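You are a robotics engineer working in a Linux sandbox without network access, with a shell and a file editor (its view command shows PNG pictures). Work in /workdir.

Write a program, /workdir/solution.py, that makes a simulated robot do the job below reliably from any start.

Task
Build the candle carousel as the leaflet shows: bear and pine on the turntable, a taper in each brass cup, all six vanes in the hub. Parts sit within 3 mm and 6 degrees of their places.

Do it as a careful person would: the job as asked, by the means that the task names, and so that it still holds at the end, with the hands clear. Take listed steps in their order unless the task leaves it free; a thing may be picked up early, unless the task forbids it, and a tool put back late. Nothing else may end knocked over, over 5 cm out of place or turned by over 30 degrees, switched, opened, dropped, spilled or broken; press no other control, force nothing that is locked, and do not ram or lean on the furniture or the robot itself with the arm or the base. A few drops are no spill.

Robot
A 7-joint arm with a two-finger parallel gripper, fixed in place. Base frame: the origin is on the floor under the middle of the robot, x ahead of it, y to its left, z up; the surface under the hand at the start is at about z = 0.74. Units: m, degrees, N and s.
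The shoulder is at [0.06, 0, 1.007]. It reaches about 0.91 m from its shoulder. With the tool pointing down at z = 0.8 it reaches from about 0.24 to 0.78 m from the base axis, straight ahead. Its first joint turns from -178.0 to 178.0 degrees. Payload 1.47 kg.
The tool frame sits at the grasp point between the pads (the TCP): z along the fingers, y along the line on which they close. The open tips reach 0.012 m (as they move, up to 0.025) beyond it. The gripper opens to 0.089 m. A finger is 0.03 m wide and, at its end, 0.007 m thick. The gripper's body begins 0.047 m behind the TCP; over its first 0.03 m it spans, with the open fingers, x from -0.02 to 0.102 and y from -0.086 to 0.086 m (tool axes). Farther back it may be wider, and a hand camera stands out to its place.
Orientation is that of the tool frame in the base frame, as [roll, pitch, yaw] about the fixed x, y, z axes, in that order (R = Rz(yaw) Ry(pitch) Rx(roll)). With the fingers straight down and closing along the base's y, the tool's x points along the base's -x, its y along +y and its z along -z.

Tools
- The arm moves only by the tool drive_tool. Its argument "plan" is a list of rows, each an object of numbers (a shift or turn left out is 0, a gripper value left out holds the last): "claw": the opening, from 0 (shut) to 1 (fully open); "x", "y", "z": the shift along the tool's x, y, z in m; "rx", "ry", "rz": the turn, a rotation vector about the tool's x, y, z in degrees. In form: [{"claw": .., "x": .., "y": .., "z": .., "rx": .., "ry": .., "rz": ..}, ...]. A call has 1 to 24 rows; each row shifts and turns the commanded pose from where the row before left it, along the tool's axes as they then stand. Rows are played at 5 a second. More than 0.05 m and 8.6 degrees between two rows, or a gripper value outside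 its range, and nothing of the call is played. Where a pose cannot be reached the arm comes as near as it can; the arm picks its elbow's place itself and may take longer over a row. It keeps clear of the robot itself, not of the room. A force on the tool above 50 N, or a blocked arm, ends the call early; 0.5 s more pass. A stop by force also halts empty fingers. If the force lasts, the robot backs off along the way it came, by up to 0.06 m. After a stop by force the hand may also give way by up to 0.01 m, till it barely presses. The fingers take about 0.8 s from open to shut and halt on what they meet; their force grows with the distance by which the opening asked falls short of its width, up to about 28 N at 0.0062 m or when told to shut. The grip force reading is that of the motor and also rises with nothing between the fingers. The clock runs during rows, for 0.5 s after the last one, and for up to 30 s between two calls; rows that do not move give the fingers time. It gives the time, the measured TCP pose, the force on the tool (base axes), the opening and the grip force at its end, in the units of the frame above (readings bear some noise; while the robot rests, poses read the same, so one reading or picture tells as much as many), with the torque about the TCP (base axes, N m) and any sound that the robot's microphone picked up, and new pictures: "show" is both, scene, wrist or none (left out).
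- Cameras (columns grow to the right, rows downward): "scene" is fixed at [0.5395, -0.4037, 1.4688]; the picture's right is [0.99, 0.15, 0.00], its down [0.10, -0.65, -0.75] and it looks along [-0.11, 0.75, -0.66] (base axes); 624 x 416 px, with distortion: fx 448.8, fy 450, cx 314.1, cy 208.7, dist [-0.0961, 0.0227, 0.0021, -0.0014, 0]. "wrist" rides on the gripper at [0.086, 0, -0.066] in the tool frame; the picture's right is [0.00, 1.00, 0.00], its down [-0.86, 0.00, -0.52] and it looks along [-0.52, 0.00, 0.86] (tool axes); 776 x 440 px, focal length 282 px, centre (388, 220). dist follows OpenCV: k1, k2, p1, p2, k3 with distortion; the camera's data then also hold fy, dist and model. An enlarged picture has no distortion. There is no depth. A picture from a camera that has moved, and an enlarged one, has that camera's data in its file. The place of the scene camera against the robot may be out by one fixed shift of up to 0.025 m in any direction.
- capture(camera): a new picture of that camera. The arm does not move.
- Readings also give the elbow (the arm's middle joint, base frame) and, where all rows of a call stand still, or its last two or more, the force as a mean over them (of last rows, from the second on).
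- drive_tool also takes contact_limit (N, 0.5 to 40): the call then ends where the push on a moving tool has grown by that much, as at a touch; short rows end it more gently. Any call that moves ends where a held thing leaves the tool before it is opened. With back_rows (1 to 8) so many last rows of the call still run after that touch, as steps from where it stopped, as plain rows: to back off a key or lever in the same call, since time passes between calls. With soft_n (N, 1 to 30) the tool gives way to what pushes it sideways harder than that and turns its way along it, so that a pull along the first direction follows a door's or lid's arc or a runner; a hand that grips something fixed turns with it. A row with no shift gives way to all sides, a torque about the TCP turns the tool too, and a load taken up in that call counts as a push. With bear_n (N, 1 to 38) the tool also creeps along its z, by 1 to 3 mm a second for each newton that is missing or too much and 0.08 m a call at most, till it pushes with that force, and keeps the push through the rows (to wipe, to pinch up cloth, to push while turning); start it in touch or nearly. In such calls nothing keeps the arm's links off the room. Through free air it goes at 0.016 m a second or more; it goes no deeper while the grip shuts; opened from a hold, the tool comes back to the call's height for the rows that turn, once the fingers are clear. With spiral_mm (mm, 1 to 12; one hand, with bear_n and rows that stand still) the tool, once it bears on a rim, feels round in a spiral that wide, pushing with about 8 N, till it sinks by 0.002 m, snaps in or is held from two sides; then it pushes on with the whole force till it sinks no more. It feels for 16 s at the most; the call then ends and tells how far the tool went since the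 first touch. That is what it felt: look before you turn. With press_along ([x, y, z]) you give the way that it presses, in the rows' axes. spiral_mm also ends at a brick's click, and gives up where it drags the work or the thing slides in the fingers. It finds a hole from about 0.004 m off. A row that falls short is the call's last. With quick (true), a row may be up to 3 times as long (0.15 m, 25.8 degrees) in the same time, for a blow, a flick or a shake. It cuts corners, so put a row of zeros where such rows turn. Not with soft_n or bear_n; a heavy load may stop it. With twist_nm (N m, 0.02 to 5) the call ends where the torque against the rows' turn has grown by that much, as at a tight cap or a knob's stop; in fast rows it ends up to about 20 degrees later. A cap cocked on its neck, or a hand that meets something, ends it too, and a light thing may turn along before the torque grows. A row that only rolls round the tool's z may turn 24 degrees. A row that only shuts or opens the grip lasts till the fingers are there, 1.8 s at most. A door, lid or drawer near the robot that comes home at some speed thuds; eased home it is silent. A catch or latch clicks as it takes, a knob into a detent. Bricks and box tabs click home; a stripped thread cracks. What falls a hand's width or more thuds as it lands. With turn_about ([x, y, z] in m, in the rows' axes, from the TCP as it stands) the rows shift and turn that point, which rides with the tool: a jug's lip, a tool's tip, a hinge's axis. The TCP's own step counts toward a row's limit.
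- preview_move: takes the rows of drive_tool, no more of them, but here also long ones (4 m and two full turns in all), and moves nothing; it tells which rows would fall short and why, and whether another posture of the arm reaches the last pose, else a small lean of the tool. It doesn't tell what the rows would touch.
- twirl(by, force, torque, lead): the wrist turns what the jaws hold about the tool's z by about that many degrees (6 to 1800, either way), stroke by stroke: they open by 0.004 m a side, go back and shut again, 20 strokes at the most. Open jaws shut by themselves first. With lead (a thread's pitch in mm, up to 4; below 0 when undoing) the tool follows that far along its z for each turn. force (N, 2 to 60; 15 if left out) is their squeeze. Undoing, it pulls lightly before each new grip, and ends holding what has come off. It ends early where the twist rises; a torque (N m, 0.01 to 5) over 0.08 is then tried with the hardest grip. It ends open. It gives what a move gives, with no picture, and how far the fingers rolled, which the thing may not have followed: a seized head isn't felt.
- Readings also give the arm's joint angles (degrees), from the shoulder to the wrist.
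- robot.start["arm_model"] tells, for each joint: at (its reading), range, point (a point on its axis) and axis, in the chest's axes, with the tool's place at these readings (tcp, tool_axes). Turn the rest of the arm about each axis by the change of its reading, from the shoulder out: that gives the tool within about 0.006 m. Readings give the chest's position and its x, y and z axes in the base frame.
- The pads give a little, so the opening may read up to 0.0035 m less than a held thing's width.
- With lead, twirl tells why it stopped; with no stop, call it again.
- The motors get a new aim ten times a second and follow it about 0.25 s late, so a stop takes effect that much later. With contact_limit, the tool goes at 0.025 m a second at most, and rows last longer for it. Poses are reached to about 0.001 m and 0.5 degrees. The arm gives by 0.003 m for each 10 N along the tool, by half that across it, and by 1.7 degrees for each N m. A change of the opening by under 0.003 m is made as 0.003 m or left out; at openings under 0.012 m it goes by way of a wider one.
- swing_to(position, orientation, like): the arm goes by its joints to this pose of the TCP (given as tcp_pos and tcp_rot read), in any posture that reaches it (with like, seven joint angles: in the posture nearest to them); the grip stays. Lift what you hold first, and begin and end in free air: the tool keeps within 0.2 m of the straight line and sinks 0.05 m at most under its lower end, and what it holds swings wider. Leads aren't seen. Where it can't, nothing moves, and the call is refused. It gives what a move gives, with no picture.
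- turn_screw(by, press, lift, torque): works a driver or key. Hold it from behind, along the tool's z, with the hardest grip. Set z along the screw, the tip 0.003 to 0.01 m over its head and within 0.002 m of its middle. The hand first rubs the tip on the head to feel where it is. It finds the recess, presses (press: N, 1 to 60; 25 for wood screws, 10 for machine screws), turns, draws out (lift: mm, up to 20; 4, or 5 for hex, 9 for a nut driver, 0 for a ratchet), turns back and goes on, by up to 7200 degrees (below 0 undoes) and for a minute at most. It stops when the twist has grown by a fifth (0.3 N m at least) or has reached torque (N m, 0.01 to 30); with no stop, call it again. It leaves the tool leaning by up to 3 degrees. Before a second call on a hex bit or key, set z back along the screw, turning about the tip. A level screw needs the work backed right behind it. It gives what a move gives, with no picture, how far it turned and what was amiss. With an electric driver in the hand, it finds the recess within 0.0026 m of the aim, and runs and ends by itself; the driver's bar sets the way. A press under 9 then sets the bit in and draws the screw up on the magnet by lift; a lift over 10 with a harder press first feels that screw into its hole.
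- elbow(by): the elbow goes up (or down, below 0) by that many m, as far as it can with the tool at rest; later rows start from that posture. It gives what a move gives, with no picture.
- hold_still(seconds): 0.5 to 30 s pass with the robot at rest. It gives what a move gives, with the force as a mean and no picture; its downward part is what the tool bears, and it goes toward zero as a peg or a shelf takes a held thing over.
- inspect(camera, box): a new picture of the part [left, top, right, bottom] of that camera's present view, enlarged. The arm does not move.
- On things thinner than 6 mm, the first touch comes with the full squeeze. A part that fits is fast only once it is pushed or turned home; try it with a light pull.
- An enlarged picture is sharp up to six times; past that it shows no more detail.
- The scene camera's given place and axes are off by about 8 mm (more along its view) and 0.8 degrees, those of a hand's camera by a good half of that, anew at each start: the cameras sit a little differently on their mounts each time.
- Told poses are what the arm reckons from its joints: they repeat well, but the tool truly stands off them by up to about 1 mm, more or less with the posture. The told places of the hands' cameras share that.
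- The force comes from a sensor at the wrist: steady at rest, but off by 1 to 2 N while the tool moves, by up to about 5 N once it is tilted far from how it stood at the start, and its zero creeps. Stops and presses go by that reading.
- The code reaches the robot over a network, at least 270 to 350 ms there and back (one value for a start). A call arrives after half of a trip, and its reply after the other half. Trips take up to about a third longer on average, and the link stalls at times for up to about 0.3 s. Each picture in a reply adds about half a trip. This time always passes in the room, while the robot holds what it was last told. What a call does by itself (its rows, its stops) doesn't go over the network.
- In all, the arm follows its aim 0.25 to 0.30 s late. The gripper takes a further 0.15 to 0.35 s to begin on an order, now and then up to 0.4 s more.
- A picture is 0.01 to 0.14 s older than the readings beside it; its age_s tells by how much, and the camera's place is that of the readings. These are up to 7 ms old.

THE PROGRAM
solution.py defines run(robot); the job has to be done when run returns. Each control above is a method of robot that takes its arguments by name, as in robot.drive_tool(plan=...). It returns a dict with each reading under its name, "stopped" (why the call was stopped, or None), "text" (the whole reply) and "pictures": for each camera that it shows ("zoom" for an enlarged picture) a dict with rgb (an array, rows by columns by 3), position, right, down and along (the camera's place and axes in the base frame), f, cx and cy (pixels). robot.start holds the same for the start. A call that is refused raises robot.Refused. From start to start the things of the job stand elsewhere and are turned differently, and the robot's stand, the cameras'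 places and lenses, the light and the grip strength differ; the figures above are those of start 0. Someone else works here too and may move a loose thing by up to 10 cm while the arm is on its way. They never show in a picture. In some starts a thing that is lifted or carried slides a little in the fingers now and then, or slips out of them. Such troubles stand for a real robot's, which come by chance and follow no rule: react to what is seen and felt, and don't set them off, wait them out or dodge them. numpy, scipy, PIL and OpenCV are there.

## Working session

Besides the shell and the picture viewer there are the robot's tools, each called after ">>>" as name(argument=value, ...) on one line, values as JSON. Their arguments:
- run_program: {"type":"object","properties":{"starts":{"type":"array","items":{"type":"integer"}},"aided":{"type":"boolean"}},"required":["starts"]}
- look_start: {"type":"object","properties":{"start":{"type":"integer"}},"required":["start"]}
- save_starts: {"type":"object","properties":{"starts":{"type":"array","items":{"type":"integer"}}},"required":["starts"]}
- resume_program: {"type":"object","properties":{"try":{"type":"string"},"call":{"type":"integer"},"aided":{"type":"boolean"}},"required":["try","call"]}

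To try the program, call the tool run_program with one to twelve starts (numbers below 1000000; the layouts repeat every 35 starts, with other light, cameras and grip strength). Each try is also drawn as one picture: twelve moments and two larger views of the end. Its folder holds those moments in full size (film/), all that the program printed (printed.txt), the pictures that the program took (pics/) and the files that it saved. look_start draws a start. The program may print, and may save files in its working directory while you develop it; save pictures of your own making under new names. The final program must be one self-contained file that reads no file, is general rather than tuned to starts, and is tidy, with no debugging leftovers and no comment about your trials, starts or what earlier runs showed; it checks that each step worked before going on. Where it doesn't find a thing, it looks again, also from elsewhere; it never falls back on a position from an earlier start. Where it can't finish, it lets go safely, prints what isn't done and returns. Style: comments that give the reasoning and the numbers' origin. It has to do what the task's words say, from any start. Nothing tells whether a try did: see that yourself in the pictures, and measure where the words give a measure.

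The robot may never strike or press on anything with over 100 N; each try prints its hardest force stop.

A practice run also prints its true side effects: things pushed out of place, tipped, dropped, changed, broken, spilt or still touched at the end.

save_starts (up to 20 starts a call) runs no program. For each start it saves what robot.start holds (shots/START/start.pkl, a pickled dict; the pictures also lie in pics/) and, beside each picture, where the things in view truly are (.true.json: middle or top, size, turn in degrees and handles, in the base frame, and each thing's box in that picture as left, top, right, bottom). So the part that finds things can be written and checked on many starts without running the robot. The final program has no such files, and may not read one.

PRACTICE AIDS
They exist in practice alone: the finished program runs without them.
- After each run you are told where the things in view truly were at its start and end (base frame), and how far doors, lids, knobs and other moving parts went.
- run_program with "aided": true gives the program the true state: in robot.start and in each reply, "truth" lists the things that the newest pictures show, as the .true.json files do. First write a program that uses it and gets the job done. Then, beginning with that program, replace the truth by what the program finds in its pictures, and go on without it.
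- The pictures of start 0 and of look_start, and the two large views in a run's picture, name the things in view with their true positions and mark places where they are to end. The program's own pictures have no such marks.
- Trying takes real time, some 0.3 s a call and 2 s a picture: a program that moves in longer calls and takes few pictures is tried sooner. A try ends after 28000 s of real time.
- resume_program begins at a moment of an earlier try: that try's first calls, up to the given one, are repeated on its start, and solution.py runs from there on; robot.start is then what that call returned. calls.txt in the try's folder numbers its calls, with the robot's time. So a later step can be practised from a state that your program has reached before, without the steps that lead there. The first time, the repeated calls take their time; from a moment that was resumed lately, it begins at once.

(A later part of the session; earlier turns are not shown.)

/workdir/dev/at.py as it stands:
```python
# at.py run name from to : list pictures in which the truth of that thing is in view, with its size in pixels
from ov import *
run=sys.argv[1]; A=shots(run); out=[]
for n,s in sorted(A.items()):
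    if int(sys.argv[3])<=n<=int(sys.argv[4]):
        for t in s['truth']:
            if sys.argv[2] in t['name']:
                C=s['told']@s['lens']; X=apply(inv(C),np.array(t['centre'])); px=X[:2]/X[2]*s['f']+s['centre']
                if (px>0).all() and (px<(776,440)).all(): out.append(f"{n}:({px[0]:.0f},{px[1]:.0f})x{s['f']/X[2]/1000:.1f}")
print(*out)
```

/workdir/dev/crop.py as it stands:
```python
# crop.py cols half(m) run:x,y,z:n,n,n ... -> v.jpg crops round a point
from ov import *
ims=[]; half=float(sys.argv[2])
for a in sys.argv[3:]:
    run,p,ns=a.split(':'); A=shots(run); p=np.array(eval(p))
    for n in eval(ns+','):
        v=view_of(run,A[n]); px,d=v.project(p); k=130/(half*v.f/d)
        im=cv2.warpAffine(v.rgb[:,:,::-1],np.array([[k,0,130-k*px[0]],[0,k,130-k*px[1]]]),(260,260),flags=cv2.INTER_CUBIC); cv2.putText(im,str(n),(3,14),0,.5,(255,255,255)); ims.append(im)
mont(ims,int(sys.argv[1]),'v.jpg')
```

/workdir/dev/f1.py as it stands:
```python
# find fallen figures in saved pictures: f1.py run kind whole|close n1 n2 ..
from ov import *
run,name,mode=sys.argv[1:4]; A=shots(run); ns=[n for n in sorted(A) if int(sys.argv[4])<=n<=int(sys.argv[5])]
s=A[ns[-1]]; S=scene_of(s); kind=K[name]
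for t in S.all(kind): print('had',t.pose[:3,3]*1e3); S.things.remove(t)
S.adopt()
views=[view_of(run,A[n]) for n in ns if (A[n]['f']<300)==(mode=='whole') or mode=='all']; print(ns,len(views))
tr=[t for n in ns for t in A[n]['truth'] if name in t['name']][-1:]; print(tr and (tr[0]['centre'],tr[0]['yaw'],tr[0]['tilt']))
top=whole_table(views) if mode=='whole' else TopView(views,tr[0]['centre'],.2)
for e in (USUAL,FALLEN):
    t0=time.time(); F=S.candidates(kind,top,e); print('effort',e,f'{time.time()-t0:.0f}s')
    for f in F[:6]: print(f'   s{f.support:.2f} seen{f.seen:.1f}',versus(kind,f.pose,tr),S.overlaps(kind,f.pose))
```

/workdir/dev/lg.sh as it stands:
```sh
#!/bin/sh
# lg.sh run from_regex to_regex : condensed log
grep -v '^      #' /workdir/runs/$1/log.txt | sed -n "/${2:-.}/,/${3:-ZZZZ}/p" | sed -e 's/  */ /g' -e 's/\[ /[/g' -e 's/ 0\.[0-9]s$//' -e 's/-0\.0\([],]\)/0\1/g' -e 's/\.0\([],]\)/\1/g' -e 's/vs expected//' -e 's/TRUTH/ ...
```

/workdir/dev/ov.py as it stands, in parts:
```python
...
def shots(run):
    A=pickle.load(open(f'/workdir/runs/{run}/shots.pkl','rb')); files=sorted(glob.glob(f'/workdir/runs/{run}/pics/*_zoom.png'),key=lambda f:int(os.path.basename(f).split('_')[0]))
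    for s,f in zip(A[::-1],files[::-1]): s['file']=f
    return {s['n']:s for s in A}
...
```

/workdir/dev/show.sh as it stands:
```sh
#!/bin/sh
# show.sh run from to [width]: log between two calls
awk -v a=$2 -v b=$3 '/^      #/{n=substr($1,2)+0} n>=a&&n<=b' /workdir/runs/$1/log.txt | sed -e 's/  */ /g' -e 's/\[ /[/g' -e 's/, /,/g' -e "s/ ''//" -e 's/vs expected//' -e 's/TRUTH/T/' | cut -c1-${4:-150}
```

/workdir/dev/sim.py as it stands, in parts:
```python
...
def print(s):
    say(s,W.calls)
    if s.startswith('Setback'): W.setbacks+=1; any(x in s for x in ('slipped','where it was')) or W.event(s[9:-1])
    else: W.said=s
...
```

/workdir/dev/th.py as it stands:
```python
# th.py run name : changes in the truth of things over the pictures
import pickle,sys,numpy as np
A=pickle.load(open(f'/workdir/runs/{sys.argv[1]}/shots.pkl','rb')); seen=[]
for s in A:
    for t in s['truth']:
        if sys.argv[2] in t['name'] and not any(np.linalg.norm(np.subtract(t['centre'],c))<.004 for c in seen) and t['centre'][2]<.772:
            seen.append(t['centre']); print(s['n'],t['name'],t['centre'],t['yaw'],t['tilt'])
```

View /workdir/dev/v1.jpg

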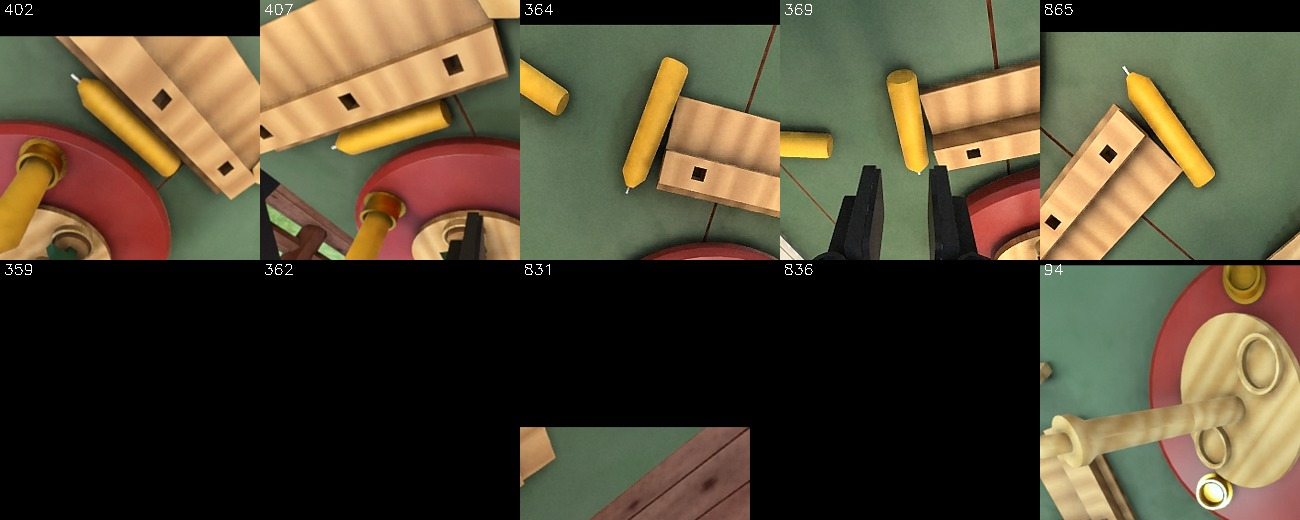

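View /workdir/dev/v.jpg

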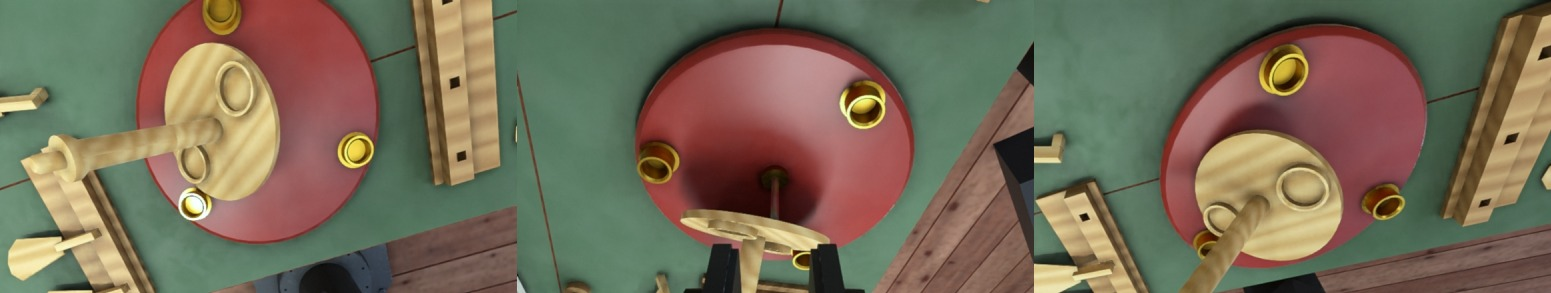

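```bash
cd /workdir; W=135 dev/lg.sh 022_start211 "slipped out" "call 841" | grep -v "refit \(vane\|hub\|candle\|bear\|pine\)\|search .* +0" | awk 'NR>18' | head -90
```

```text
 refit taper s0.84 seen1.6/5 moved [-0. 0.6 0.3] 1.9deg T d[3. -5.4 -0.1] yaw -0 tilt 90/90
 plan taper cost 0.0 1.0s grasp [0,0,75] [-180,0,120] w18.0 seat [452.8,390.7,764.9] [0,0,-101.6]
 take
 refit taper s0.76 seen4.2/6 moved [0. 0. -0.1] 0.1deg T d[-1. 0.2 0.3] yaw 0 tilt 0/0
 hold taper s0.58 seen0.82  [0.1,0,0.3] [0.6,-0.2,0] T d[-1.3 0.1 -0.3] yaw 0 tilt 1/0
 plan taper cost 0.0 0.1s grasp [0.2,-0.4,74.9] [179.4,-0.3,120] w17.6 seat [452.8,390.7,764.9] [0,0,-11.6]
 approach
 find_carousel
 hold taper s0.66 seen0.87  [0.3,-0.1,4.6] [0.2,-0.8,0] SLID T d[-0.8 0.5 0.6] yaw -0 tilt 1/1
 refit base s0.67 seen0.8/1 moved [-0. -0.5 0. ] 0.0deg T d[-1.8 -1.3 0.4] yaw -1 tilt 0/0
 refit turntable s0.73 seen0.8/1 moved [-0.2 -0.1 -0.2] 0.6deg misfit 0.0mm 0.1deg T d[-1.6 -1.3 0.5] yaw -1 tilt 0/0
 hold taper s0.68 seen0.87  [0,-0.1,0.1] [-0.1,-0.1,0] T d[-0.6 0.4 0.5] yaw 0 tilt 1/1
 refit base s0.71 seen0.8/1 moved [-0.1 0.1 0. ] 0.0deg T d[-1.8 -1.2 0.5] yaw -1 tilt 0/0
 hold taper s0.67 seen0.88  [0,-0.1,0.1] [-0.1,-0.1,0] T d[-0.6 -0.2 0.2] yaw -0 tilt 0/1
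 refit base s0.68 seen1.5/2 moved [0.1 0. 0. ] 0.0deg T d[-1.7 -1.2 0.5] yaw -1 tilt 0/0
 hold taper s0.70 seen0.87  [0,-0.2,0.1] [-0.2,-0.1,0] T d[-0.5 0.7 0.4] yaw 0 tilt 0/1
 refit base s0.65 seen2.2/3 moved [0.1 0.2 0. ] 0.0deg T d[-1.6 -1. 0.5] yaw -1 tilt 0/0
 hold taper s0.64 seen0.88  [0,-0.1,0.1] [-0.1,0,0] T d[-0.3 0.7 0.7] yaw 0 tilt 0/0
 refit base s0.64 seen2.8/4 moved [0.1 0.1 0.1] 0.0deg T d[-1.6 -0.9 0.6] yaw -1 tilt 0/0 1.5s
 insert
 settled [0.1 0.5 0.3] 0.3deg
 lowered: touched False short [-0. 0.9 1.7]
 refit base s0.72 seen0.7/1 moved [-0. -0.1 0. ] 0.2deg T d[-1.6 -1. 0.6] yaw -1 tilt 0/0
 refit taper s0.80 seen0.7/1 moved [-0.9 0. -0.2] 0.4deg misfit 0.9mm 0.4deg T d[-0.7 -0.5 0.3] yaw 0 tilt 0/0
 built 10s cpu
STEP taper t 458.0 call 245
 plan taper cost 0.0 0.6s grasp [0,0,75] [180,0,140] w18.0 seat [419.7,230.5,765.1] [0,0,-131.8]
 study taper [696.2,33.4,741.4] [0,0,-0.4]
 refit taper s0.66 seen3.4/4 moved [0.3 -0.3 0.2] 3.3deg T d[-0.5 -0.9 -3.9] yaw -0 tilt 0/0
 plan taper cost 0.0 0.7s grasp [0,0,75] [180,0,0] w18.0 seat [419.7,230.5,765.1] [0,0,18.2]
 take
 refit taper s0.64 seen4.2/5 moved [0. -0.1 0.2] 0.4deg T d[-0.5 -1. -3.7] yaw 0 tilt 0/0
 hold taper s0.49 seen0.98  [-0.5,-0.2,-2.4] [-0.3,0.5,0] T d[-1.7 -0.7 -1.6] yaw 0 tilt 1/1
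 plan taper cost 0.0 0.1s grasp [0.5,-0.1,72.7] [-179.7,0.5,0] w18.0 seat [298.2,339.3,765.1] [0,0,78.2]
 approach
 find_carousel
 hold taper s0.61 seen0.95  [-0.4,-0.2,-2.2] [-0.3,0.4,0] T d[-0.6 -1. -1.8] yaw 0 tilt 0/0
 refit base s0.66 seen0.7/1 moved [0.2 0.1 -0. ] 0.3deg T d[-1.5 -0.9 0.6] yaw -1 tilt 0/0
 refit turntable s0.79 seen0.7/1 moved [0.1 0.1 -0. ] 0.6deg misfit 0.1mm 0.2deg T d[-1.3 -0.7 0.6] yaw -1 tilt 0/0
 hold taper s0.65 seen0.89  [-0.7,-0.3,-2.7] [-0.3,0.8,0] T d[-0.3 -0.9 -1.3] yaw 0 tilt 0/0
 refit base s0.64 seen0.8/1 moved [0.2 0.2 -0. ] 0.1deg T d[-1.3 -0.8 0.5] yaw -1 tilt 0/0
 hold taper s0.66 seen0.92  [-0.6,-0.2,-2.5] [-0.2,0.5,0] T d[-0.3 -1.5 -1.8] yaw -0 tilt 0/1
 refit base s0.63 seen1.5/2 moved [-0.1 -0.1 -0.1] 0.1deg T d[-1.4 -0.8 0.5] yaw -1 tilt 0/0
 hold taper s0.68 seen0.89  [-0.7,-0.3,-2.7] [-0.2,0.8,0] T d[-0.6 -1.5 -1.5] yaw -0 tilt 0/0
 refit base s0.61 seen2.2/3 moved [0.1 -0. -0.1] 0.0deg T d[-1.3 -0.8 0.4] yaw -1 tilt 0/0 1.4s
 hold taper s0.59 seen0.98  [-0.4,-0.2,-2] [-0.1,0.4,0] T d[-0.2 -1.1 -1.7] yaw -0 tilt 0/1
 refit base s0.60 seen2.8/4 moved [0. 0. -0.2] 0.1deg T d[-1.2 -0.8 0.2] yaw -0 tilt 0/0 1.7s
 insert
 settled [-0.2 -0.6 -0.4] 0.2deg
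 lowered: touched False short [-0.3 -0.1 0.4]
 refit base s0.75 seen0.5/1 moved [0.2 -0.5 -0. ] 0.2deg T d[-1. -1.3 0.2] yaw -0 tilt 0/0
 refit taper s0.81 seen0.8/1 moved [-0.3 0.4 0.1] 0.3deg misfit 0.5mm 0.3deg T d[-0.6 -0.3 0.3] yaw -0 tilt 0/0
 built 8s cpu
STEP taper t 520.8 call 280
 plan vane cost 11.0 11.8s grasp [20,0,28.8] [-180,0,-180] w7.8 TABLE [14.4,644.7,753.1] [-23.2,6.5,-61.3]
 study vane [475,127.3,765.7] [-1.2,3.1,-55.9]
 refit taper s0.80 seen2.0/4 moved [0.5 -0.4 -0.3] 0.6deg T d[3.6 -5.8 -0.3] yaw 0 tilt 90/90
 plan vane cost 11.0 3.9s grasp [14,0,30.3] [-180,0,-180] w7.8 TABLE [15.1,644.9,752.5] [-32,8.7,-62.5]
 take
 hold vane s0.57 seen0.52  [0,-0.1,-0.3] [-0.1,-0.3,-0.2] T d[-0.4 -0.3 -0.1] yaw 0 tilt 2/1
 plan vane cost 10.0 1.3s grasp [13.4,0.1,29.5] [-179.9,-0.3,179.8] w7.9 TABLE [14.4,644.7,753.1] [-23.2,6.4,-61.3]
 put_down
 NOT built 19s cpu
STEP taper t 588.2 call 307
 plan taper cost 1.6 5.5s grasp [-24,6.4,56.3] [180,-75,-15] w18.0 seat [421.2,230.5,764.7] [0,0,168.7]
 study taper [517,50.4,748.7] [89.6,76.5,38.2]
 refit taper s0.83 seen3.3/4 moved [-0.3 0. 0.1] 4.5deg T d[3.3 -5.8 -0.2] yaw -0 tilt 90/90
 plan taper cost 1.6 1.3s grasp [-24,6.4,56.3] [180,-75,-15] w18.0 seat [421.2,230.5,764.7] [0,0,168.7]
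 take
 refit taper s0.80 seen4.1/5 moved [0.1 0.1 0.2] 1.2deg T d[3.4 -5.8 -0. ] yaw -0 tilt 90/90
 hold taper s0.53 seen0.98  [0.3,0.2,0.1] [0.7,-0.4,-0.4] T d[3.4 -5.7 -0.2] yaw -0 tilt 90/90
 plan taper cost 0.7 0.2s grasp [-23.9,6.6,56.2] [-179.2,-75.4,-16.5] w18.0 seat [421.2,230.5,764.7] [0,0,168.7]
 approach
 find_carousel
 hold taper s0.38 seen0.98  [0.1,-0.1,0.1] [0,0,-0.2] T d[-0.1 -1.1 6.7] yaw -0 tilt 1/180
 refit base s0.56 seen0.5/1 moved [-1.1 0. -0. ] 0.3deg T d[-2.1 -1.3 0.2] yaw -1 tilt 0/0
 refit turntable s0.79 seen0.4/1 moved [0.2 0.2 0.1] 2.3deg misfit 0.4mm 0.2deg T d[-1.6 -0.9 0.3] yaw 1 tilt 0/0
 hold taper s0.36 seen0.97  [0.3,-0.1,0] [0.1,-0.2,-0.2] T d[-0.2 -1.1 6.6] yaw 0 tilt 0/180
 refit base s0.62 seen0.5/1 moved [0.1 0.2 -0. ] 0.1deg T d[-2. -1.1 0.2] yaw -1 tilt 0/0
 hold taper s0.37 seen0.97  [0.2,-0.1,0] [0.1,-0.1,-0.3] T d[-0.2 -0.4 7.1] yaw -0 tilt 0/180
 refit base s0.59 seen1.0/2 moved [0.2 0.2 -0. ] 0.0deg T d[-1.8 -0.9 0.1] yaw -1 tilt 0/0
 hold taper s0.40 seen0.96  [0.2,-0.1,0] [0.1,-0.1,-0.3] T d[-0.2 -0.6 7.5] yaw 0 tilt 0/180
 refit base s0.57 seen1.4/3 moved [0.2 0.1 -0. ] 0.0deg T d[-1.7 -0.8 0.1] yaw -1 tilt 0/0 1.2s
 hold taper s0.44 seen0.97  [0.2,-0.1,0] [0.1,-0.2,-0.3] T d[-0.9 -0.4 6.7] yaw 0 tilt 0/180
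 refit base s0.58 seen1.9/4 moved [0.1 -0. 0. ] 0.1deg T d[-1.5 -0.8 0.1] yaw -1 tilt 0/0 1.7s
 insert
 settled [-0.2 -0.3 0.9] 0.3deg
 lowered: touched True short [0.5 0.6 9.2]
 hold taper s0.47 seen0.97  [0.4,-0.1,0] [0.1,-0.4,-0.2] T d[-0.4 -0.1 6.9] yaw 0 tilt 0/180
 refit base s0.58 seen0.5/1 moved [-0.1 -0.1 0.1] 0.1deg T d[-1.7 -0.9 0.2] yaw -1 tilt 0/0
```

```bash
cd /workdir; W=140 dev/lg.sh 022_start195 "slipped out" "Z" | grep -v "refit \(vane\|hub\|candle\|bear\|pine\|base\|turnt\)\|search .* +0\|hold taper" | head -64; dev/py th.py 022_start195 taper | tail -12
```

```text
PRINT Setback: the taper slipped out of the fingers. t 601.2 call 293
SURVEY t 605.5
 AUDIT
 refit taper s0.77 seen2.2/3 moved [-0.2 -0. 0.1] 0.3deg misfit 0.7mm 0.1deg T d[-0.1 -0.3 0.3] yaw -0 tilt 0/0
 refit taper s0.73 seen2.8/9 moved [0.1 -0. 0.1] 0.2deg T d[0.5 -0.8 0.6] yaw -0 tilt 1/0
 search leaflet effort0 +1 2s ['[757.5,-113.8,740] [0,0,-84]']
 search taper effort2 +1 3s ['[965,332.3,745.9] [92.4,75.6,2.4]']
 surveyed 14s missing [] strangers 15
STEP taper t 652.2 call 321
 plan taper cost 0.1 0.7s grasp [3.9,0,74.5] [180,15,0] w18.0 seat [325.3,-141.2,764.8] [0,0,-61.5]
 plan taper cost inf 7.3s
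 study taper [465.9,-488.8,746.1] [-0.1,-0.5,1.7]
 refit taper s0.84 seen3.5/4 moved [-0.3 0.1 -0.4] 0.3deg T d[0.4 -0.6 0.3] yaw -0 tilt 0/0
 plan taper cost 0.1 0.9s grasp [3.9,0,74.5] [180,15,0] w18.0 seat [325.3,-141.2,764.8] [0,0,-61.5]
 take
 refit taper s0.82 seen4.2/5 moved [-0.2 0. -0.1] 0.2deg T d[0.3 -0.6 0.2] yaw -0 tilt 0/0
 plan taper cost 0.0 0.1s grasp [3.6,0,74.8] [-179.9,15.1,0] w17.6 seat [325.3,-141.2,764.8] [0,0,-61.5]
 approach
 find_carousel
 insert
 settled [0.1 0.8 -0.2] 0.2deg
 lowered: touched True short [0.3 -0.7 2.6]
 refit taper s0.77 seen0.8/1 moved [0.5 0.3 0.1] 0.0deg misfit 0.6mm 0.0deg T d[-0.2 -0.1 0.3] yaw -0 tilt 0/0
 built 17s cpu
STEP taper t 733.5 call 354
 plan taper cost inf 3.0s
 plan taper cost inf 2.9s
 study taper [965,332.3,745.9] [92.4,75.6,2.4]
 refit taper s0.40 seen3.8/4 moved [-2.9 -0.2 3.1] 0.7deg T d[494.1 352.6 -57.9] yaw -0 tilt 90/0
 refit taper s0.39 seen4.8/5 moved [-2.8 -1.1 3. ] 2.6deg T d[494.1 351.7 -58. ] yaw -0 tilt 90/0
 reconsider taper 0.39->0.42 T d[493.9 430.1 -57.4] yaw 0 tilt 89/0 2s
 plan taper cost inf 3.0s
PRINT Setback: there is no way to take the taper. t 757.7 call 365
SURVEY t 769.9
 AUDIT
 refit taper s0.77 seen2.2/3 moved [-0.1 -0.1 0.1] 0.1deg misfit 0.8mm 0.0deg T d[-0.3 -0.2 0.5] yaw 0 tilt 0/0
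 refit taper s0.85 seen1.9/3 moved [-0.6 0.3 0. ] 0.2deg misfit 0.6mm 0.2deg T d[0. -0.1 0.5] yaw 0 tilt 0/0
 refit taper s0.41 seen2.6/10 moved [2.2 0.7 -2.7] 2.4deg T d[495.5 430.8 -59. ] yaw 0 tilt 87/0
 search leaflet effort0 +1 2s ['[757.5,-113.8,740] [0,0,-84]']
 surveyed 10s missing [] strangers 15
STEP taper t 820.2 call 396
 plan taper cost inf 2.6s
 plan taper cost inf 2.5s
 study taper [964.4,325.4,746.1] [76.7,78.5,168.2]
 refit taper s0.44 seen3.8/4 moved [-2.4 0.6 3.2] 3.2deg T d[493.3 431.5 -57. ] yaw -0 tilt 89/0
 refit taper s0.42 seen4.8/5 moved [0.1 0.2 -0.1] 5.0deg T d[494.1 431.7 -58. ] yaw 0 tilt 90/0
 reconsider taper 0.42->0.42 T d[494.1 431.7 -58. ] yaw 0 tilt 90/0 3s
 plan taper cost inf 3.0s
PRINT Setback: there is no way to take the taper. t 845.0 call 406
SURVEY t 857.4
 AUDIT
 refit taper s0.76 seen2.2/3 moved [0.1 0.1 0.2] 0.1deg misfit 0.8mm 0.0deg T d[-0.3 -0.1 0.7] yaw -0 tilt 0/0
 refit taper s0.84 seen1.9/3 moved [-0.1 -0.1 0.1] 0.1deg misfit 0.6mm 0.2deg T d[-0. -0.2 0.5] yaw 0 tilt 0/0
 refit taper s0.53 seen2.8/10 moved [2.2 -0.7 -2.6] 3.5deg T d[496.6 431. -60.9] yaw 0 tilt 91/0
 search leaflet effort0 +1 2s ['[757.5,-113.8,740] [0,0,-84]']
 surveyed 11s missing [] strangers 0
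STEP taper t 903.8 call 436
 plan taper cost inf 2.6s
 plan taper cost inf 2.8s
 study taper [964.2,325.5,746.5] [92.1,74,-178.5]
 refit taper s0.39 seen3.8/4 moved [-3. 0.2 3.4] 7.0deg T d[493.6 431.2 -57.7] yaw -0 tilt 91/0
 refit taper s0.39 seen4.8/5 moved [-2.1 -0.2 2.3] 15.0deg T d[494. 430.7 -58.1] yaw -0 tilt 90/0
 reconsider taper 0.39->0.42 T d[477.7 309.3 -37.5] yaw -0 tilt 90/0 2s
 plan taper cost inf 2.8s
298 beeswax taper [0.407, -0.521, 0.763] 107.0 116
545 beeswax taper [0.32, 0.381, 0.749] -162.0 90
```

```bash
cd /workdir; dev/py th.py 022_start194 pine | tail -4; W=140 dev/lg.sh 022_start194 "slipped out" "  take" | grep  "pine\|SURVEY\|surveyed" | grep -v "+0" | head -24; dev/py at.py 022_start194 pine 172 242; echo; dev/py th.py 022_start196 pine | tail -8;  W=140 dev/lg.sh 022_start196 "no longer" "CHAOS" | grep "pine\|SURVEY\|surveyed\|STEP\|AUDIT" | head -30
```

```text
177 fretwork pine [0.185, 0.641, 0.75] 40.0 100
PRINT Setback: the pine slipped out of the fingers. t 336.2 call 172
SURVEY t 341.0
 surveyed 33s missing ['pine'] strangers 165
STEP pine t 458.6 call 242
PRINT Setback: no loose pine is to be seen. t 458.6 call 242
SURVEY t 464.7
 surveyed 32s missing ['pine'] strangers 0
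STEP pine t 587.9 call 312
PRINT Setback: no loose pine is to be seen. t 587.9 call 312
SURVEY t 594.2
 surveyed 35s missing ['pine'] strangers 0
STEP pine t 723.7 call 383
PRINT Setback: no loose pine is to be seen. t 723.7 call 383
SURVEY t 730.7
 surveyed 34s missing ['pine'] strangers 165
STEP pine t 852.8 call 453
PRINT Setback: no loose pine is to be seen. t 852.8 call 453
SURVEY t 859.5
 surveyed 34s missing ['pine'] strangers 0
STEP pine t 982.3 call 523
PRINT Setback: no loose pine is to be seen. t 982.3 call 523
SURVEY t 989.0
 search pine effort2 +1 1s ['[205.2,613.4,756.2] [-120.9,75.7,1]']
 surveyed 26s missing [] strangers 0
177:(455,85)x0.7 179:(169,148)x0.6 181:(58,316)x0.6 193:(168,341)x0.6 195:(413,281)x0.6 234:(47,329)x1.0

169 fretwork pine [0.475, 0.507, 0.75] 78.0 100
265 fretwork pine [0.581, 0.16, 0.75] -43.0 100
450 fretwork pine [0.109, 0.583, 0.755] -176.0 104
SURVEY t 599.6
 AUDIT
 refit pine s0.56 seen3.3/9 moved [1.4 -0.5 1. ] 1.7deg T d[-0.4 -0.8 0.4] yaw 1 tilt 100/100
 surveyed 20s missing [] strangers 0
STEP pine t 638.5 call 328
 plan pine cost 21.8 5.8s grasp [0,-21.3,12.8] [0,75,90] w38.0 TABLE [557.9,135,755.2] [-99.9,11.1,-43.2]
 study pine [558.5,134.1,756.2] [-100,9.4,-43]
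 refit pine s0.65 seen3.1/4 moved [0. 0.6 -1.2] 1.5deg T d[-0.4 -0.2 -0.8] yaw 1 tilt 100/100
 refit pine s0.60 seen4.1/5 moved [-0. -0.2 0.3] 1.4deg T d[-0.4 -0.4 -0.6] yaw 1 tilt 100/100
 reconsider pine 0.60->0.60 T d[-0.4 -0.4 -0.6] yaw 1 tilt 100/100 5s
 plan pine cost 21.8 5.6s grasp [0,-21.3,12.8] [0,75,90] w38.0 TABLE [557.5,136,759.8] [-103.7,2.9,-43.6]
 refit pine s0.62 seen4.0/6 moved [-0. -0. -0.] 0.4deg T d[-0.4 -0.4 -0.5] yaw 1 tilt 100/100
 hold pine s0.66 seen0.49  [-0.2,-0.1,0.4] [-0.2,0,0.1] T d[-1.2 -0.3 -0.3] yaw -0 tilt 100/100
 plan pine cost 21.1 2.8s grasp [-0.1,-21.4,12.5] [-0.1,75,89.7] w38.0 TABLE [557.5,136,759.8] [-103.7,2.9,-43.6]
STEP pine t 720.3 call 357
 plan pine cost 22.3 5.8s grasp [0,-21.3,12.8] [0,75,90] w38.0 TABLE [557.5,136,759.8] [-103.7,2.9,-43.6]
 study pine [557.4,134.8,755.2] [-99.9,11.1,-42.8]
 refit pine s0.65 seen3.1/4 moved [1.9 0.1 -0.3] 0.6deg T d[-0.5 0. -0.8] yaw -0 tilt 100/100
 plan pine cost 22.5 6.8s grasp [0,-21.3,12.8] [0,75,90] w38.0 TABLE [557.5,136,759.8] [-103.7,2.9,-43.6]
 refit pine s0.68 seen3.8/5 moved [-0. 0.1 -0. ] 0.2deg T d[-0.5 0.1 -0.9] yaw -0 tilt 100/100
 hold pine s0.68 seen0.49  [-0.4,0.1,-1.4] [0.4,-0.3,0.1] T d[-0.4 0.5 -0.5] yaw 0 tilt 100/100
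 plan pine cost 21.1 2.6s grasp [0.1,-20.3,12.5] [-0.8,75.3,89.6] w38.0 TABLE [557.4,136,759.5] [-103.4,2.8,-43.6]
STEP pine t 775.8 call 383
 plan pine cost 22.3 6.3s grasp [0,-21.3,12.8] [0,75,90] w38.0 TABLE [557.5,136,759.8] [-103.7,2.9,-43.6]
 study pine [556.9,135,755.2] [-99.9,11.1,-42.8]
 refit pine s0.63 seen3.1/4 moved [0.4 -0.8 -0.3] 1.2deg T d[-0.3 0.1 -0.9] yaw 0 tilt 100/100
 refit pine s0.60 seen4.0/5 moved [-0. -0.2 0.2] 0.2deg T d[-0.4 -0.1 -0.6] yaw 0 tilt 100/100
 reconsider pine 0.60->0.61 T d[-0.4 -0.1 -0.6] yaw 0 tilt 100/100 5s
 plan pine cost 22.2 5.9s grasp [0,-23.9,22.4] [0,-75,-90] w38.0 TABLE [605,138.1,755.2] [-99.9,11.1,46.8]
 refit pine s0.54 seen4.2/6 moved [-0. -0.2 0.2] 0.1deg T d[-0.5 -0.3 -0.4] yaw 0 tilt 100/100
```

```bash
cd /workdir; for x in "201 does.not.sit" "202 not.go.into" "206 did.not.shut"; do set -- $x; echo "== $1"; W=150 dev/lg.sh 022_start$1 > dev/a.txt; n=$(grep -n "$2" dev/a.txt | head -1 | cut -d: -f1); s=$(head -$n dev/a.txt | grep -n "^STEP" | tail -1 | cut -d: -f1); sed -n "$s,${n}p" dev/a.txt | grep -v "refit \(base\|turnt\|vane holder\|candle\)" | awk '!/plan vane/ || ++c>=0' | tail -n 34 | cut -c1-132; done
```

```text
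== 201
STEP vane t 1229.4 call 602
 plan vane cost 11.9 7.2s grasp [20,-14.9,21.4] [136,0,-180] w13.9 TABLE [135.1,454.9,752.5] [-32,8.7,27.5]
 study vane [508.4,14,752.9] [-29.4,8,10.6]
 refit vane s0.84 seen3.4/4 moved [-0.2 -0.1 1.6] 2.7deg T d[0.2 -0.3 1.9] yaw -0 tilt 33/33
 plan vane cost 11.7 7.8s grasp [17,-14.8,21.3] [135.7,5.7,174.4] w13.9 TABLE [154.9,524.7,752.5] [-32,8.7,-62.5]
 take
 refit vane s0.80 seen4.2/5 moved [0.1 -0. -0.1] 0.2deg T d[0.3 -0.3 1.8] yaw -0 tilt 33/33
PRINT Setback: the vane does not sit in the fingers as it should. t 1278.1 call 622
== 202
 insert
 settled [0.1 0.1 -0. ] 0.1deg
 lowered: touched True short [0.3 0.7 17.5]
 hold vane s0.57 seen0.55  [0.8,-0.2,0.6] [-0.5,-1.6,0.1] T d[1.3 -0.7 -2.8] yaw -1 tilt 0/6
 refit hub s0.59 seen0.6/1 moved [0.1 0. 0. ] 0.2deg misfit 0.3mm 0.1deg T d[0.1 -0.5 -0.1] yaw 0 tilt 0/0
 settled [0.1 -0.3 -0.5] 0.4deg
 lowered: touched True short [0.3 0.6 17.2]
 hold vane s0.58 seen0.55  [0.8,-0.2,0.8] [-0.4,-1.5,0.1] T d[0.5 -0.4 -3.1] yaw -1 tilt 0/6
 refit hub s0.58 seen0.6/1 moved [0.1 0.1 -0. ] 0.1deg misfit 0.4mm 0.0deg T d[0.3 -0.4 -0.2] yaw 0 tilt 0/0
 settled [0. -0.1 -0.6] 0.3deg
 lowered: touched True short [1.1 1. 8.4]
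 hold vane s0.55 seen0.55  [0.9,-0.2,1] [-0.4,-1.5,0.1] T d[1.1 -0.9 -3.3] yaw 0 tilt 0/6
 refit hub s0.59 seen0.6/1 moved [-0.1 0. 0. ] 0.3deg misfit 0.3mm 0.1deg T d[1.2 -0.4 -0.1] yaw 1 tilt 0/0
 settled [0.4 -0.7 0. ] 0.3deg
 lowered: touched True short [-0.7 -0.2 17.4]
 hold vane s0.59 seen0.55  [0.9,-0.2,0.8] [-0.4,-1.6,0.2] T d[1.6 -0.8 -3.3] yaw 0 tilt 0/6
 refit hub s0.61 seen0.6/1 moved [0.2 0.1 -0. ] 0.2deg misfit 0.4mm 0.1deg T d[0.3 -0.3 -0.2] yaw 0 tilt 0/0
 settled [0.1 -0.3 -0.2] 0.3deg
 lowered: touched True short [-0.5 -0.2 17.2]
 hold vane s0.58 seen0.55  [0.9,-0.2,0.9] [-0.4,-1.7,0.1] T d[1.8 -0.6 -2.4] yaw 0 tilt 0/6
 refit hub s0.61 seen0.6/1 moved [0.1 -0.1 0. ] 0.1deg misfit 0.5mm 0.1deg T d[0.4 -0.4 -0.1] yaw 0 tilt 0/0
 settled [-0.8 0.2 -0.2] 0.2deg
 lowered: touched True short [-0.6 -0.1 17.2]
 hold vane s0.60 seen0.55  [1,-0.1,0.9] [-0.3,-1.8,0.1] T d[1.3 -0.2 -2.9] yaw 0 tilt 0/6
 refit hub s0.60 seen0.6/1 moved [0.2 0.1 -0. ] 0.6deg misfit 0.7mm 0.1deg T d[0.6 -1.3 -0.2] yaw -0 tilt 0/0
 settled [0.3 0.4 -0.7] 0.3deg
 lowered: touched True short [-0.1 0.1 6.8]
 hold vane s0.55 seen0.55  [1,-0.1,0.9] [-0.3,-1.8,0.1] T d[1.2 -0.4 -3.3] yaw -0 tilt 0/5
 refit hub s0.61 seen0.6/1 moved [-0.1 0.2 -0. ] 0.2deg misfit 0.6mm 0.1deg T d[0.5 -1.1 -0.2] yaw 0 tilt 0/0
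 settled [1.1 -0.1 0.5] 0.3deg
 lowered: touched True short [-0.2 0.2 17.3]
 hold vane s0.54 seen0.55  [1,-0.1,0.8] [-0.2,-1.8,0.1] T d[1.5 -0.1 -3. ] yaw 0 tilt 0/6
 refit hub s0.61 seen0.6/1 moved [0.1 0. -0. ] 0.4deg misfit 0.7mm 0.0deg T d[0.6 -1. -0.2] yaw -0 tilt 0/0
PRINT Setback: the vane does not go into its seat. t 1297.8 call 652
== 206
STEP vane t 793.9 call 409
 plan vane cost 11.3 7.6s grasp [17,-8.6,25.4] [155.8,7.3,176.7] w12.0 TABLE [-44.2,566.3,752.5] [-32,8.7,-32.5]
 plan vane cost 5.8 1.7s grasp [20.7,0,29.3] [180,16,0] w7.8 seat [296.5,320.5,924.2] [-0.2,-4.9,84]
 plan vane cost 6.8 1.7s grasp [20,-3.4,30.1] [-172,0,0] w9.4 seat [296.5,320.5,924.2] [-0.2,-4.9,84]
 plan vane cost 2.5 3.3s grasp [20,-3.4,30.1] [172,0,-180] w9.4 seat [296.5,320.5,924.2] [-0.2,-4.9,84]
 study vane [200,588.6,755.3] [-31.1,10,-144.4]
 refit vane s0.79 seen3.4/4 moved [0.3 -0.3 -1.1] 1.0deg T d[-0.6 0.4 1.4] yaw 0 tilt 33/33
 plan vane cost 2.4 3.0s grasp [20,-3.4,30.1] [172,0,-180] w9.4 seat [296.5,320.5,924.2] [-0.2,-4.9,84]
 take
 refit vane s0.79 seen4.2/5 moved [-0.1 -0.1 -0.4] 0.4deg T d[-0.7 0.3 1.2] yaw 0 tilt 33/33
PRINT Setback: the fingers did not shut on the vane. t 839.0 call 428
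```

```bash
cd /workdir; dev/show.sh 022_start206 423 428 200; dev/show.sh 022_start201 615 622 200; grep -h "refit vane s.*tilt 3[0-9]/33" runs/022_*/log.txt | sed 's/.*TRUTH d\[ *//; s/\].*//' | awk '{s+=$3; q+=$3*$3; n++} END {print s/n, sqrt(q/n-(s/n)^2), n}'; dev/py - <<'EOF'
from ov import *
for r,a,b in (('022_start206',409,428),('022_start201',602,622),('022_start202',595,652)):
    A=shots(r); print(r,[(n,round(A[n]['f'])) for n in sorted(A) if a<=n<=b])
EOF
```

```text
 #423 inspect [247,153,569,336]
 refit vane s0.79 seen4.2/5 moved [-0.1 -0.1 -0.4] 0.4deg T d[-0.7 0.3 1.2] yaw 0 tilt 33/33 0.2s
 #424 drive t830.4 n2 [0.1946,0.5445,0.819] [-156.1,-9.3,35.4] w0.0158 F[-0.1,0.6,-0.4] q[70,20,6,125,40,16,1]
 #425 drive t833.3 n10 [0.189,0.5634,0.7779] [-156.1,-9.3,35.4] w0.0158 F[-0.3,0.4,-0.4] q[69,28,9,120,42,12,-1]
 #426 drive t834.9 n2 [0.1887,0.563,0.7775] [-156.0,-9.1,35.4] w0.0 F[-0.2,0.5,-0.2] q[69,28,9,120,42,12,-1]
 #427 drive t836.6 n2 [0.1887,0.563,0.7775] [-156.0,-9.0,35.4] w0.0169 F[-0.1,0.5,-0.2] q[69,28,9,120,42,12,-1]
 #428 drive t839.0 n7 [0.1943,0.544,0.8385] [-156.0,-9.1,35.4] w0.0169 F[-0.2,0.7,-0.4] q[70,18,6,125,37,19,4]
PRINT Setback: the fingers did not shut on the vane. t 839.0 call 428
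 #615 swing t1265.7 n0 [0.5309,0.0077,0.8412] [167.7,-1.2,-171.1] w0.0219 F[-0.5,0.2,-0.3] q[-4,13,1,123,15,49,157]
 #616 inspect [242,147,525,307]
 refit vane s0.80 seen4.2/5 moved [0.1 -0. -0.1] 0.2deg T d[0.3 -0.3 1.8] yaw -0 tilt 33/33 0.1s
 #617 drive t1267.7 n2 [0.5312,0.0088,0.8215] [167.8,-1.6,-171.0] w0.0219 F[-0.4,0.4,-0.2] q[-4,15,1,123,16,47,157]
 #618 drive t1270.5 n10 [0.5281,0.018,0.7774] [167.8,-1.6,-171.1] w0.0219 F[-0.5,0.4,-0.4] q[-3,20,2,125,18,40,156]
 #619 drive t1272.5 n2 [0.5302,0.016,0.7818] [167.8,-1.4,-171.3] w0.0105 F[-1.6,-1.8,6.5] q[-3,20,1,124,18,41,156]
 #620 drive t1275.9 n12 [0.5282,0.0175,0.8301] [167.5,-1.5,-171.1] w0.0081 F[-0.4,0.4,-0.7] q[-3,14,0,124,16,48,158]
 #621 inspect [221,195,561,388]
 #622 hold_ t1278.1 n0 [0.5285,0.0175,0.8306] [167.5,-1.5,-171.1] w0.0081 F[-0.3,0.5,-0.5] q[-3,14,0,124,16,48,158]
PRINT Setback: the vane does not sit in the fingers as it should. t 1278.1 call 622
 plan vane cost 8.3 1.4s grasp [16.6,-14.8,21.4] [135.7,5.7,174.4] w8.1 TABLE [154.9,524.7,752.5] [-32.0,8.7,-62.5]
 put_down
1.17494 0.759164 411
022_start206 [(409, 467), (412, 282), (413, 549), (417, 282), (418, 804), (423, 678)]
022_start201 [(602, 482), (605, 282), (606, 582), (610, 282), (611, 790), (616, 773), (621, 642)]
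022_start202 [(595, 789), (600, 620), (604, 282), (605, 325), (607, 355), (611, 354), (615, 353), (619, 351), (626, 352), (631, 350), (638, 353), (645, 352), (652, 351)]
```

```bash
cd /workdir; W=140 dev/lg.sh 022_start202 > dev/a.txt; n=$(grep -n "not go into" dev/a.txt | head -1 | cut -d: -f1); s=$(head -$n dev/a.txt | grep -n "^STEP" | tail -1 | cut -d: -f1); sed -n "$s,${n}p" dev/a.txt | grep -v "refit \(base\|turnt\|vane holder\|candle\)" | head -22; dev/py ov.py 022_start202 2 600 615 619 626
```

```text
STEP vane t 1166.4 call 577
 plan vane cost 12.2 9.4s grasp [20,-14.9,21.4] [136,0,-180] w13.9 TABLE [475.2,35.1,752.5] [-32,8.7,27.5]
 study vane [536.1,270.2,754.4] [-34.5,9,54.7]
 refit vane s0.81 seen3.6/4 moved [-0.2 0.5 -0.8] 2.1deg T d[0.4 -0.7 0.7] yaw 1 tilt 34/33
 plan vane cost 12.0 8.2s grasp [17,-14.8,21.3] [135.7,5.7,174.4] w13.9 TABLE [564.8,85.1,752.5] [-32,8.7,-152.5]
 take
 refit vane s0.82 seen4.4/5 moved [-0. -0.1 -0.2] 0.2deg T d[0.4 -0.8 0.7] yaw 1 tilt 34/33
 hold vane s0.60 seen0.48  [1.3,-0.1,0.8] [-0.4,-2.8,0.2] T d[0. -0.8 -2. ] yaw 1 tilt 14/12
 plan vane cost 2.2 0.1s grasp [18.4,0.1,28.7] [-179.6,5.2,-179.9] w8.1 seat [381.6,376,921] [-0.2,0,-163.9]
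 approach
 find_carousel
 hold vane s0.64 seen0.53  [2.7,-0.2,0] [-0.5,-6.8,0.3] T d[0.3 -1. 0.4] yaw -0 tilt 4/5
 refit hub s0.63 seen0.6/1 moved [0. 0.2 -0. ] 1.2deg misfit 0.2mm 0.1deg T d[1. -0.3 -0.1] yaw 0 tilt 0/0
 hold vane s0.57 seen0.54  [0.8,-0.1,0.6] [-0.4,-1.7,0.2] T d[0.7 -1. -3.2] yaw -0 tilt 1/5
 refit hub s0.67 seen0.7/1 moved [-0. -0.1 -0. ] 0.1deg misfit 0.2mm 0.2deg T d[1. -0.5 -0.1] yaw 0 tilt 0/0
 hold vane s0.62 seen0.55  [0.7,-0.2,0.6] [-0.5,-1.5,0.2] T d[1.4 -0.1 -2.3] yaw -1 tilt 0/6
 refit hub s0.63 seen1.3/2 moved [0. -0. -0.] 0.1deg misfit 0.3mm 0.2deg T d[1. -0.5 -0.1] yaw 0 tilt 0/0
 insert
 settled [0.1 0.1 -0. ] 0.1deg
 lowered: touched True short [0.3 0.7 17.5]
 hold vane s0.57 seen0.55  [0.8,-0.2,0.6] [-0.5,-1.6,0.1] T d[1.3 -0.7 -2.8] yaw -1 tilt 0/6
 refit hub s0.59 seen0.6/1 moved [0.1 0. 0. ] 0.2deg misfit 0.3mm 0.1deg T d[0.1 -0.5 -0.1] yaw 0 tilt 0/0
```

View /workdir/dev/v.jpg

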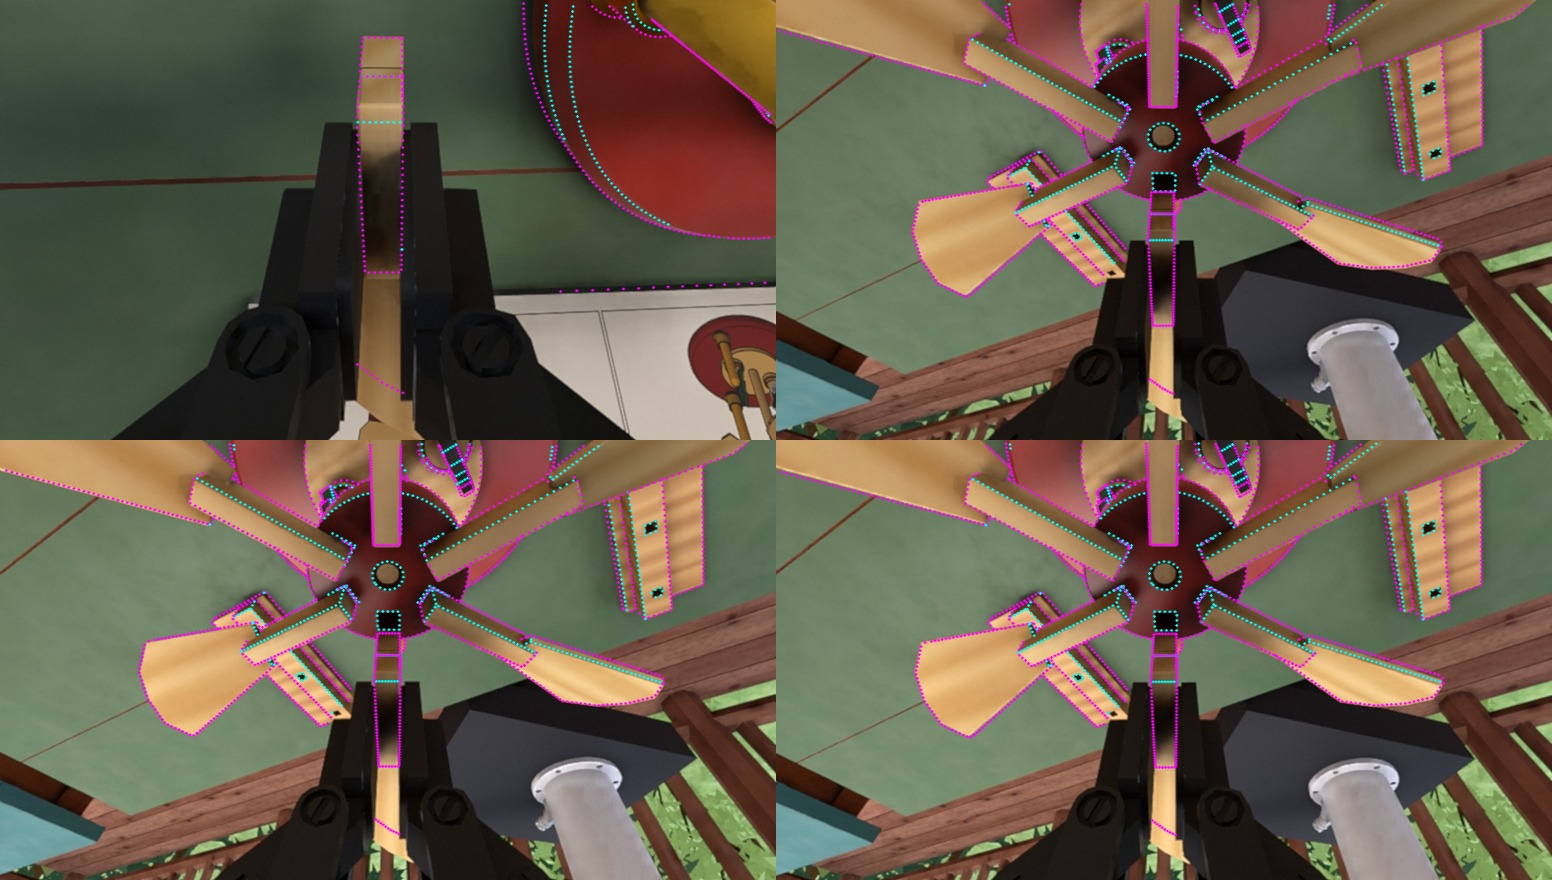

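```bash
cd /workdir; export OMP_NUM_THREADS=1; dev/py f1.py 022_start194 pine whole 177 195;  dev/py f1.py 022_start194 pine whole 247 265; dev/py crop.py 6 0.07 022_start194:.185,.641,.75:177,179,181,193,195,234
```

```text
[177, 179, 181, 183, 185, 187, 189, 191, 193, 195] 10
([0.185, 0.641, 0.75], 40.0, 100)
effort 0 2s
   s0.17 seen1.9 d[ 189.6 -273.9   57.5] yaw 6 tilt 0/100 False
effort 2 4s
   s0.17 seen1.9 d[ 189.6 -273.9   57.5] yaw 6 tilt 0/100 False
[247, 249, 251, 253, 255, 257, 259, 261, 263] 9
([0.185, 0.641, 0.75], 40.0, 100)
effort 0 1s
   s0.10 seen1.2 d[ 189.5 -274.4   57.8] yaw 6 tilt 0/100 False
effort 2 4s
   s0.10 seen1.2 d[ 189.5 -274.4   57.8] yaw 6 tilt 0/100 False
```

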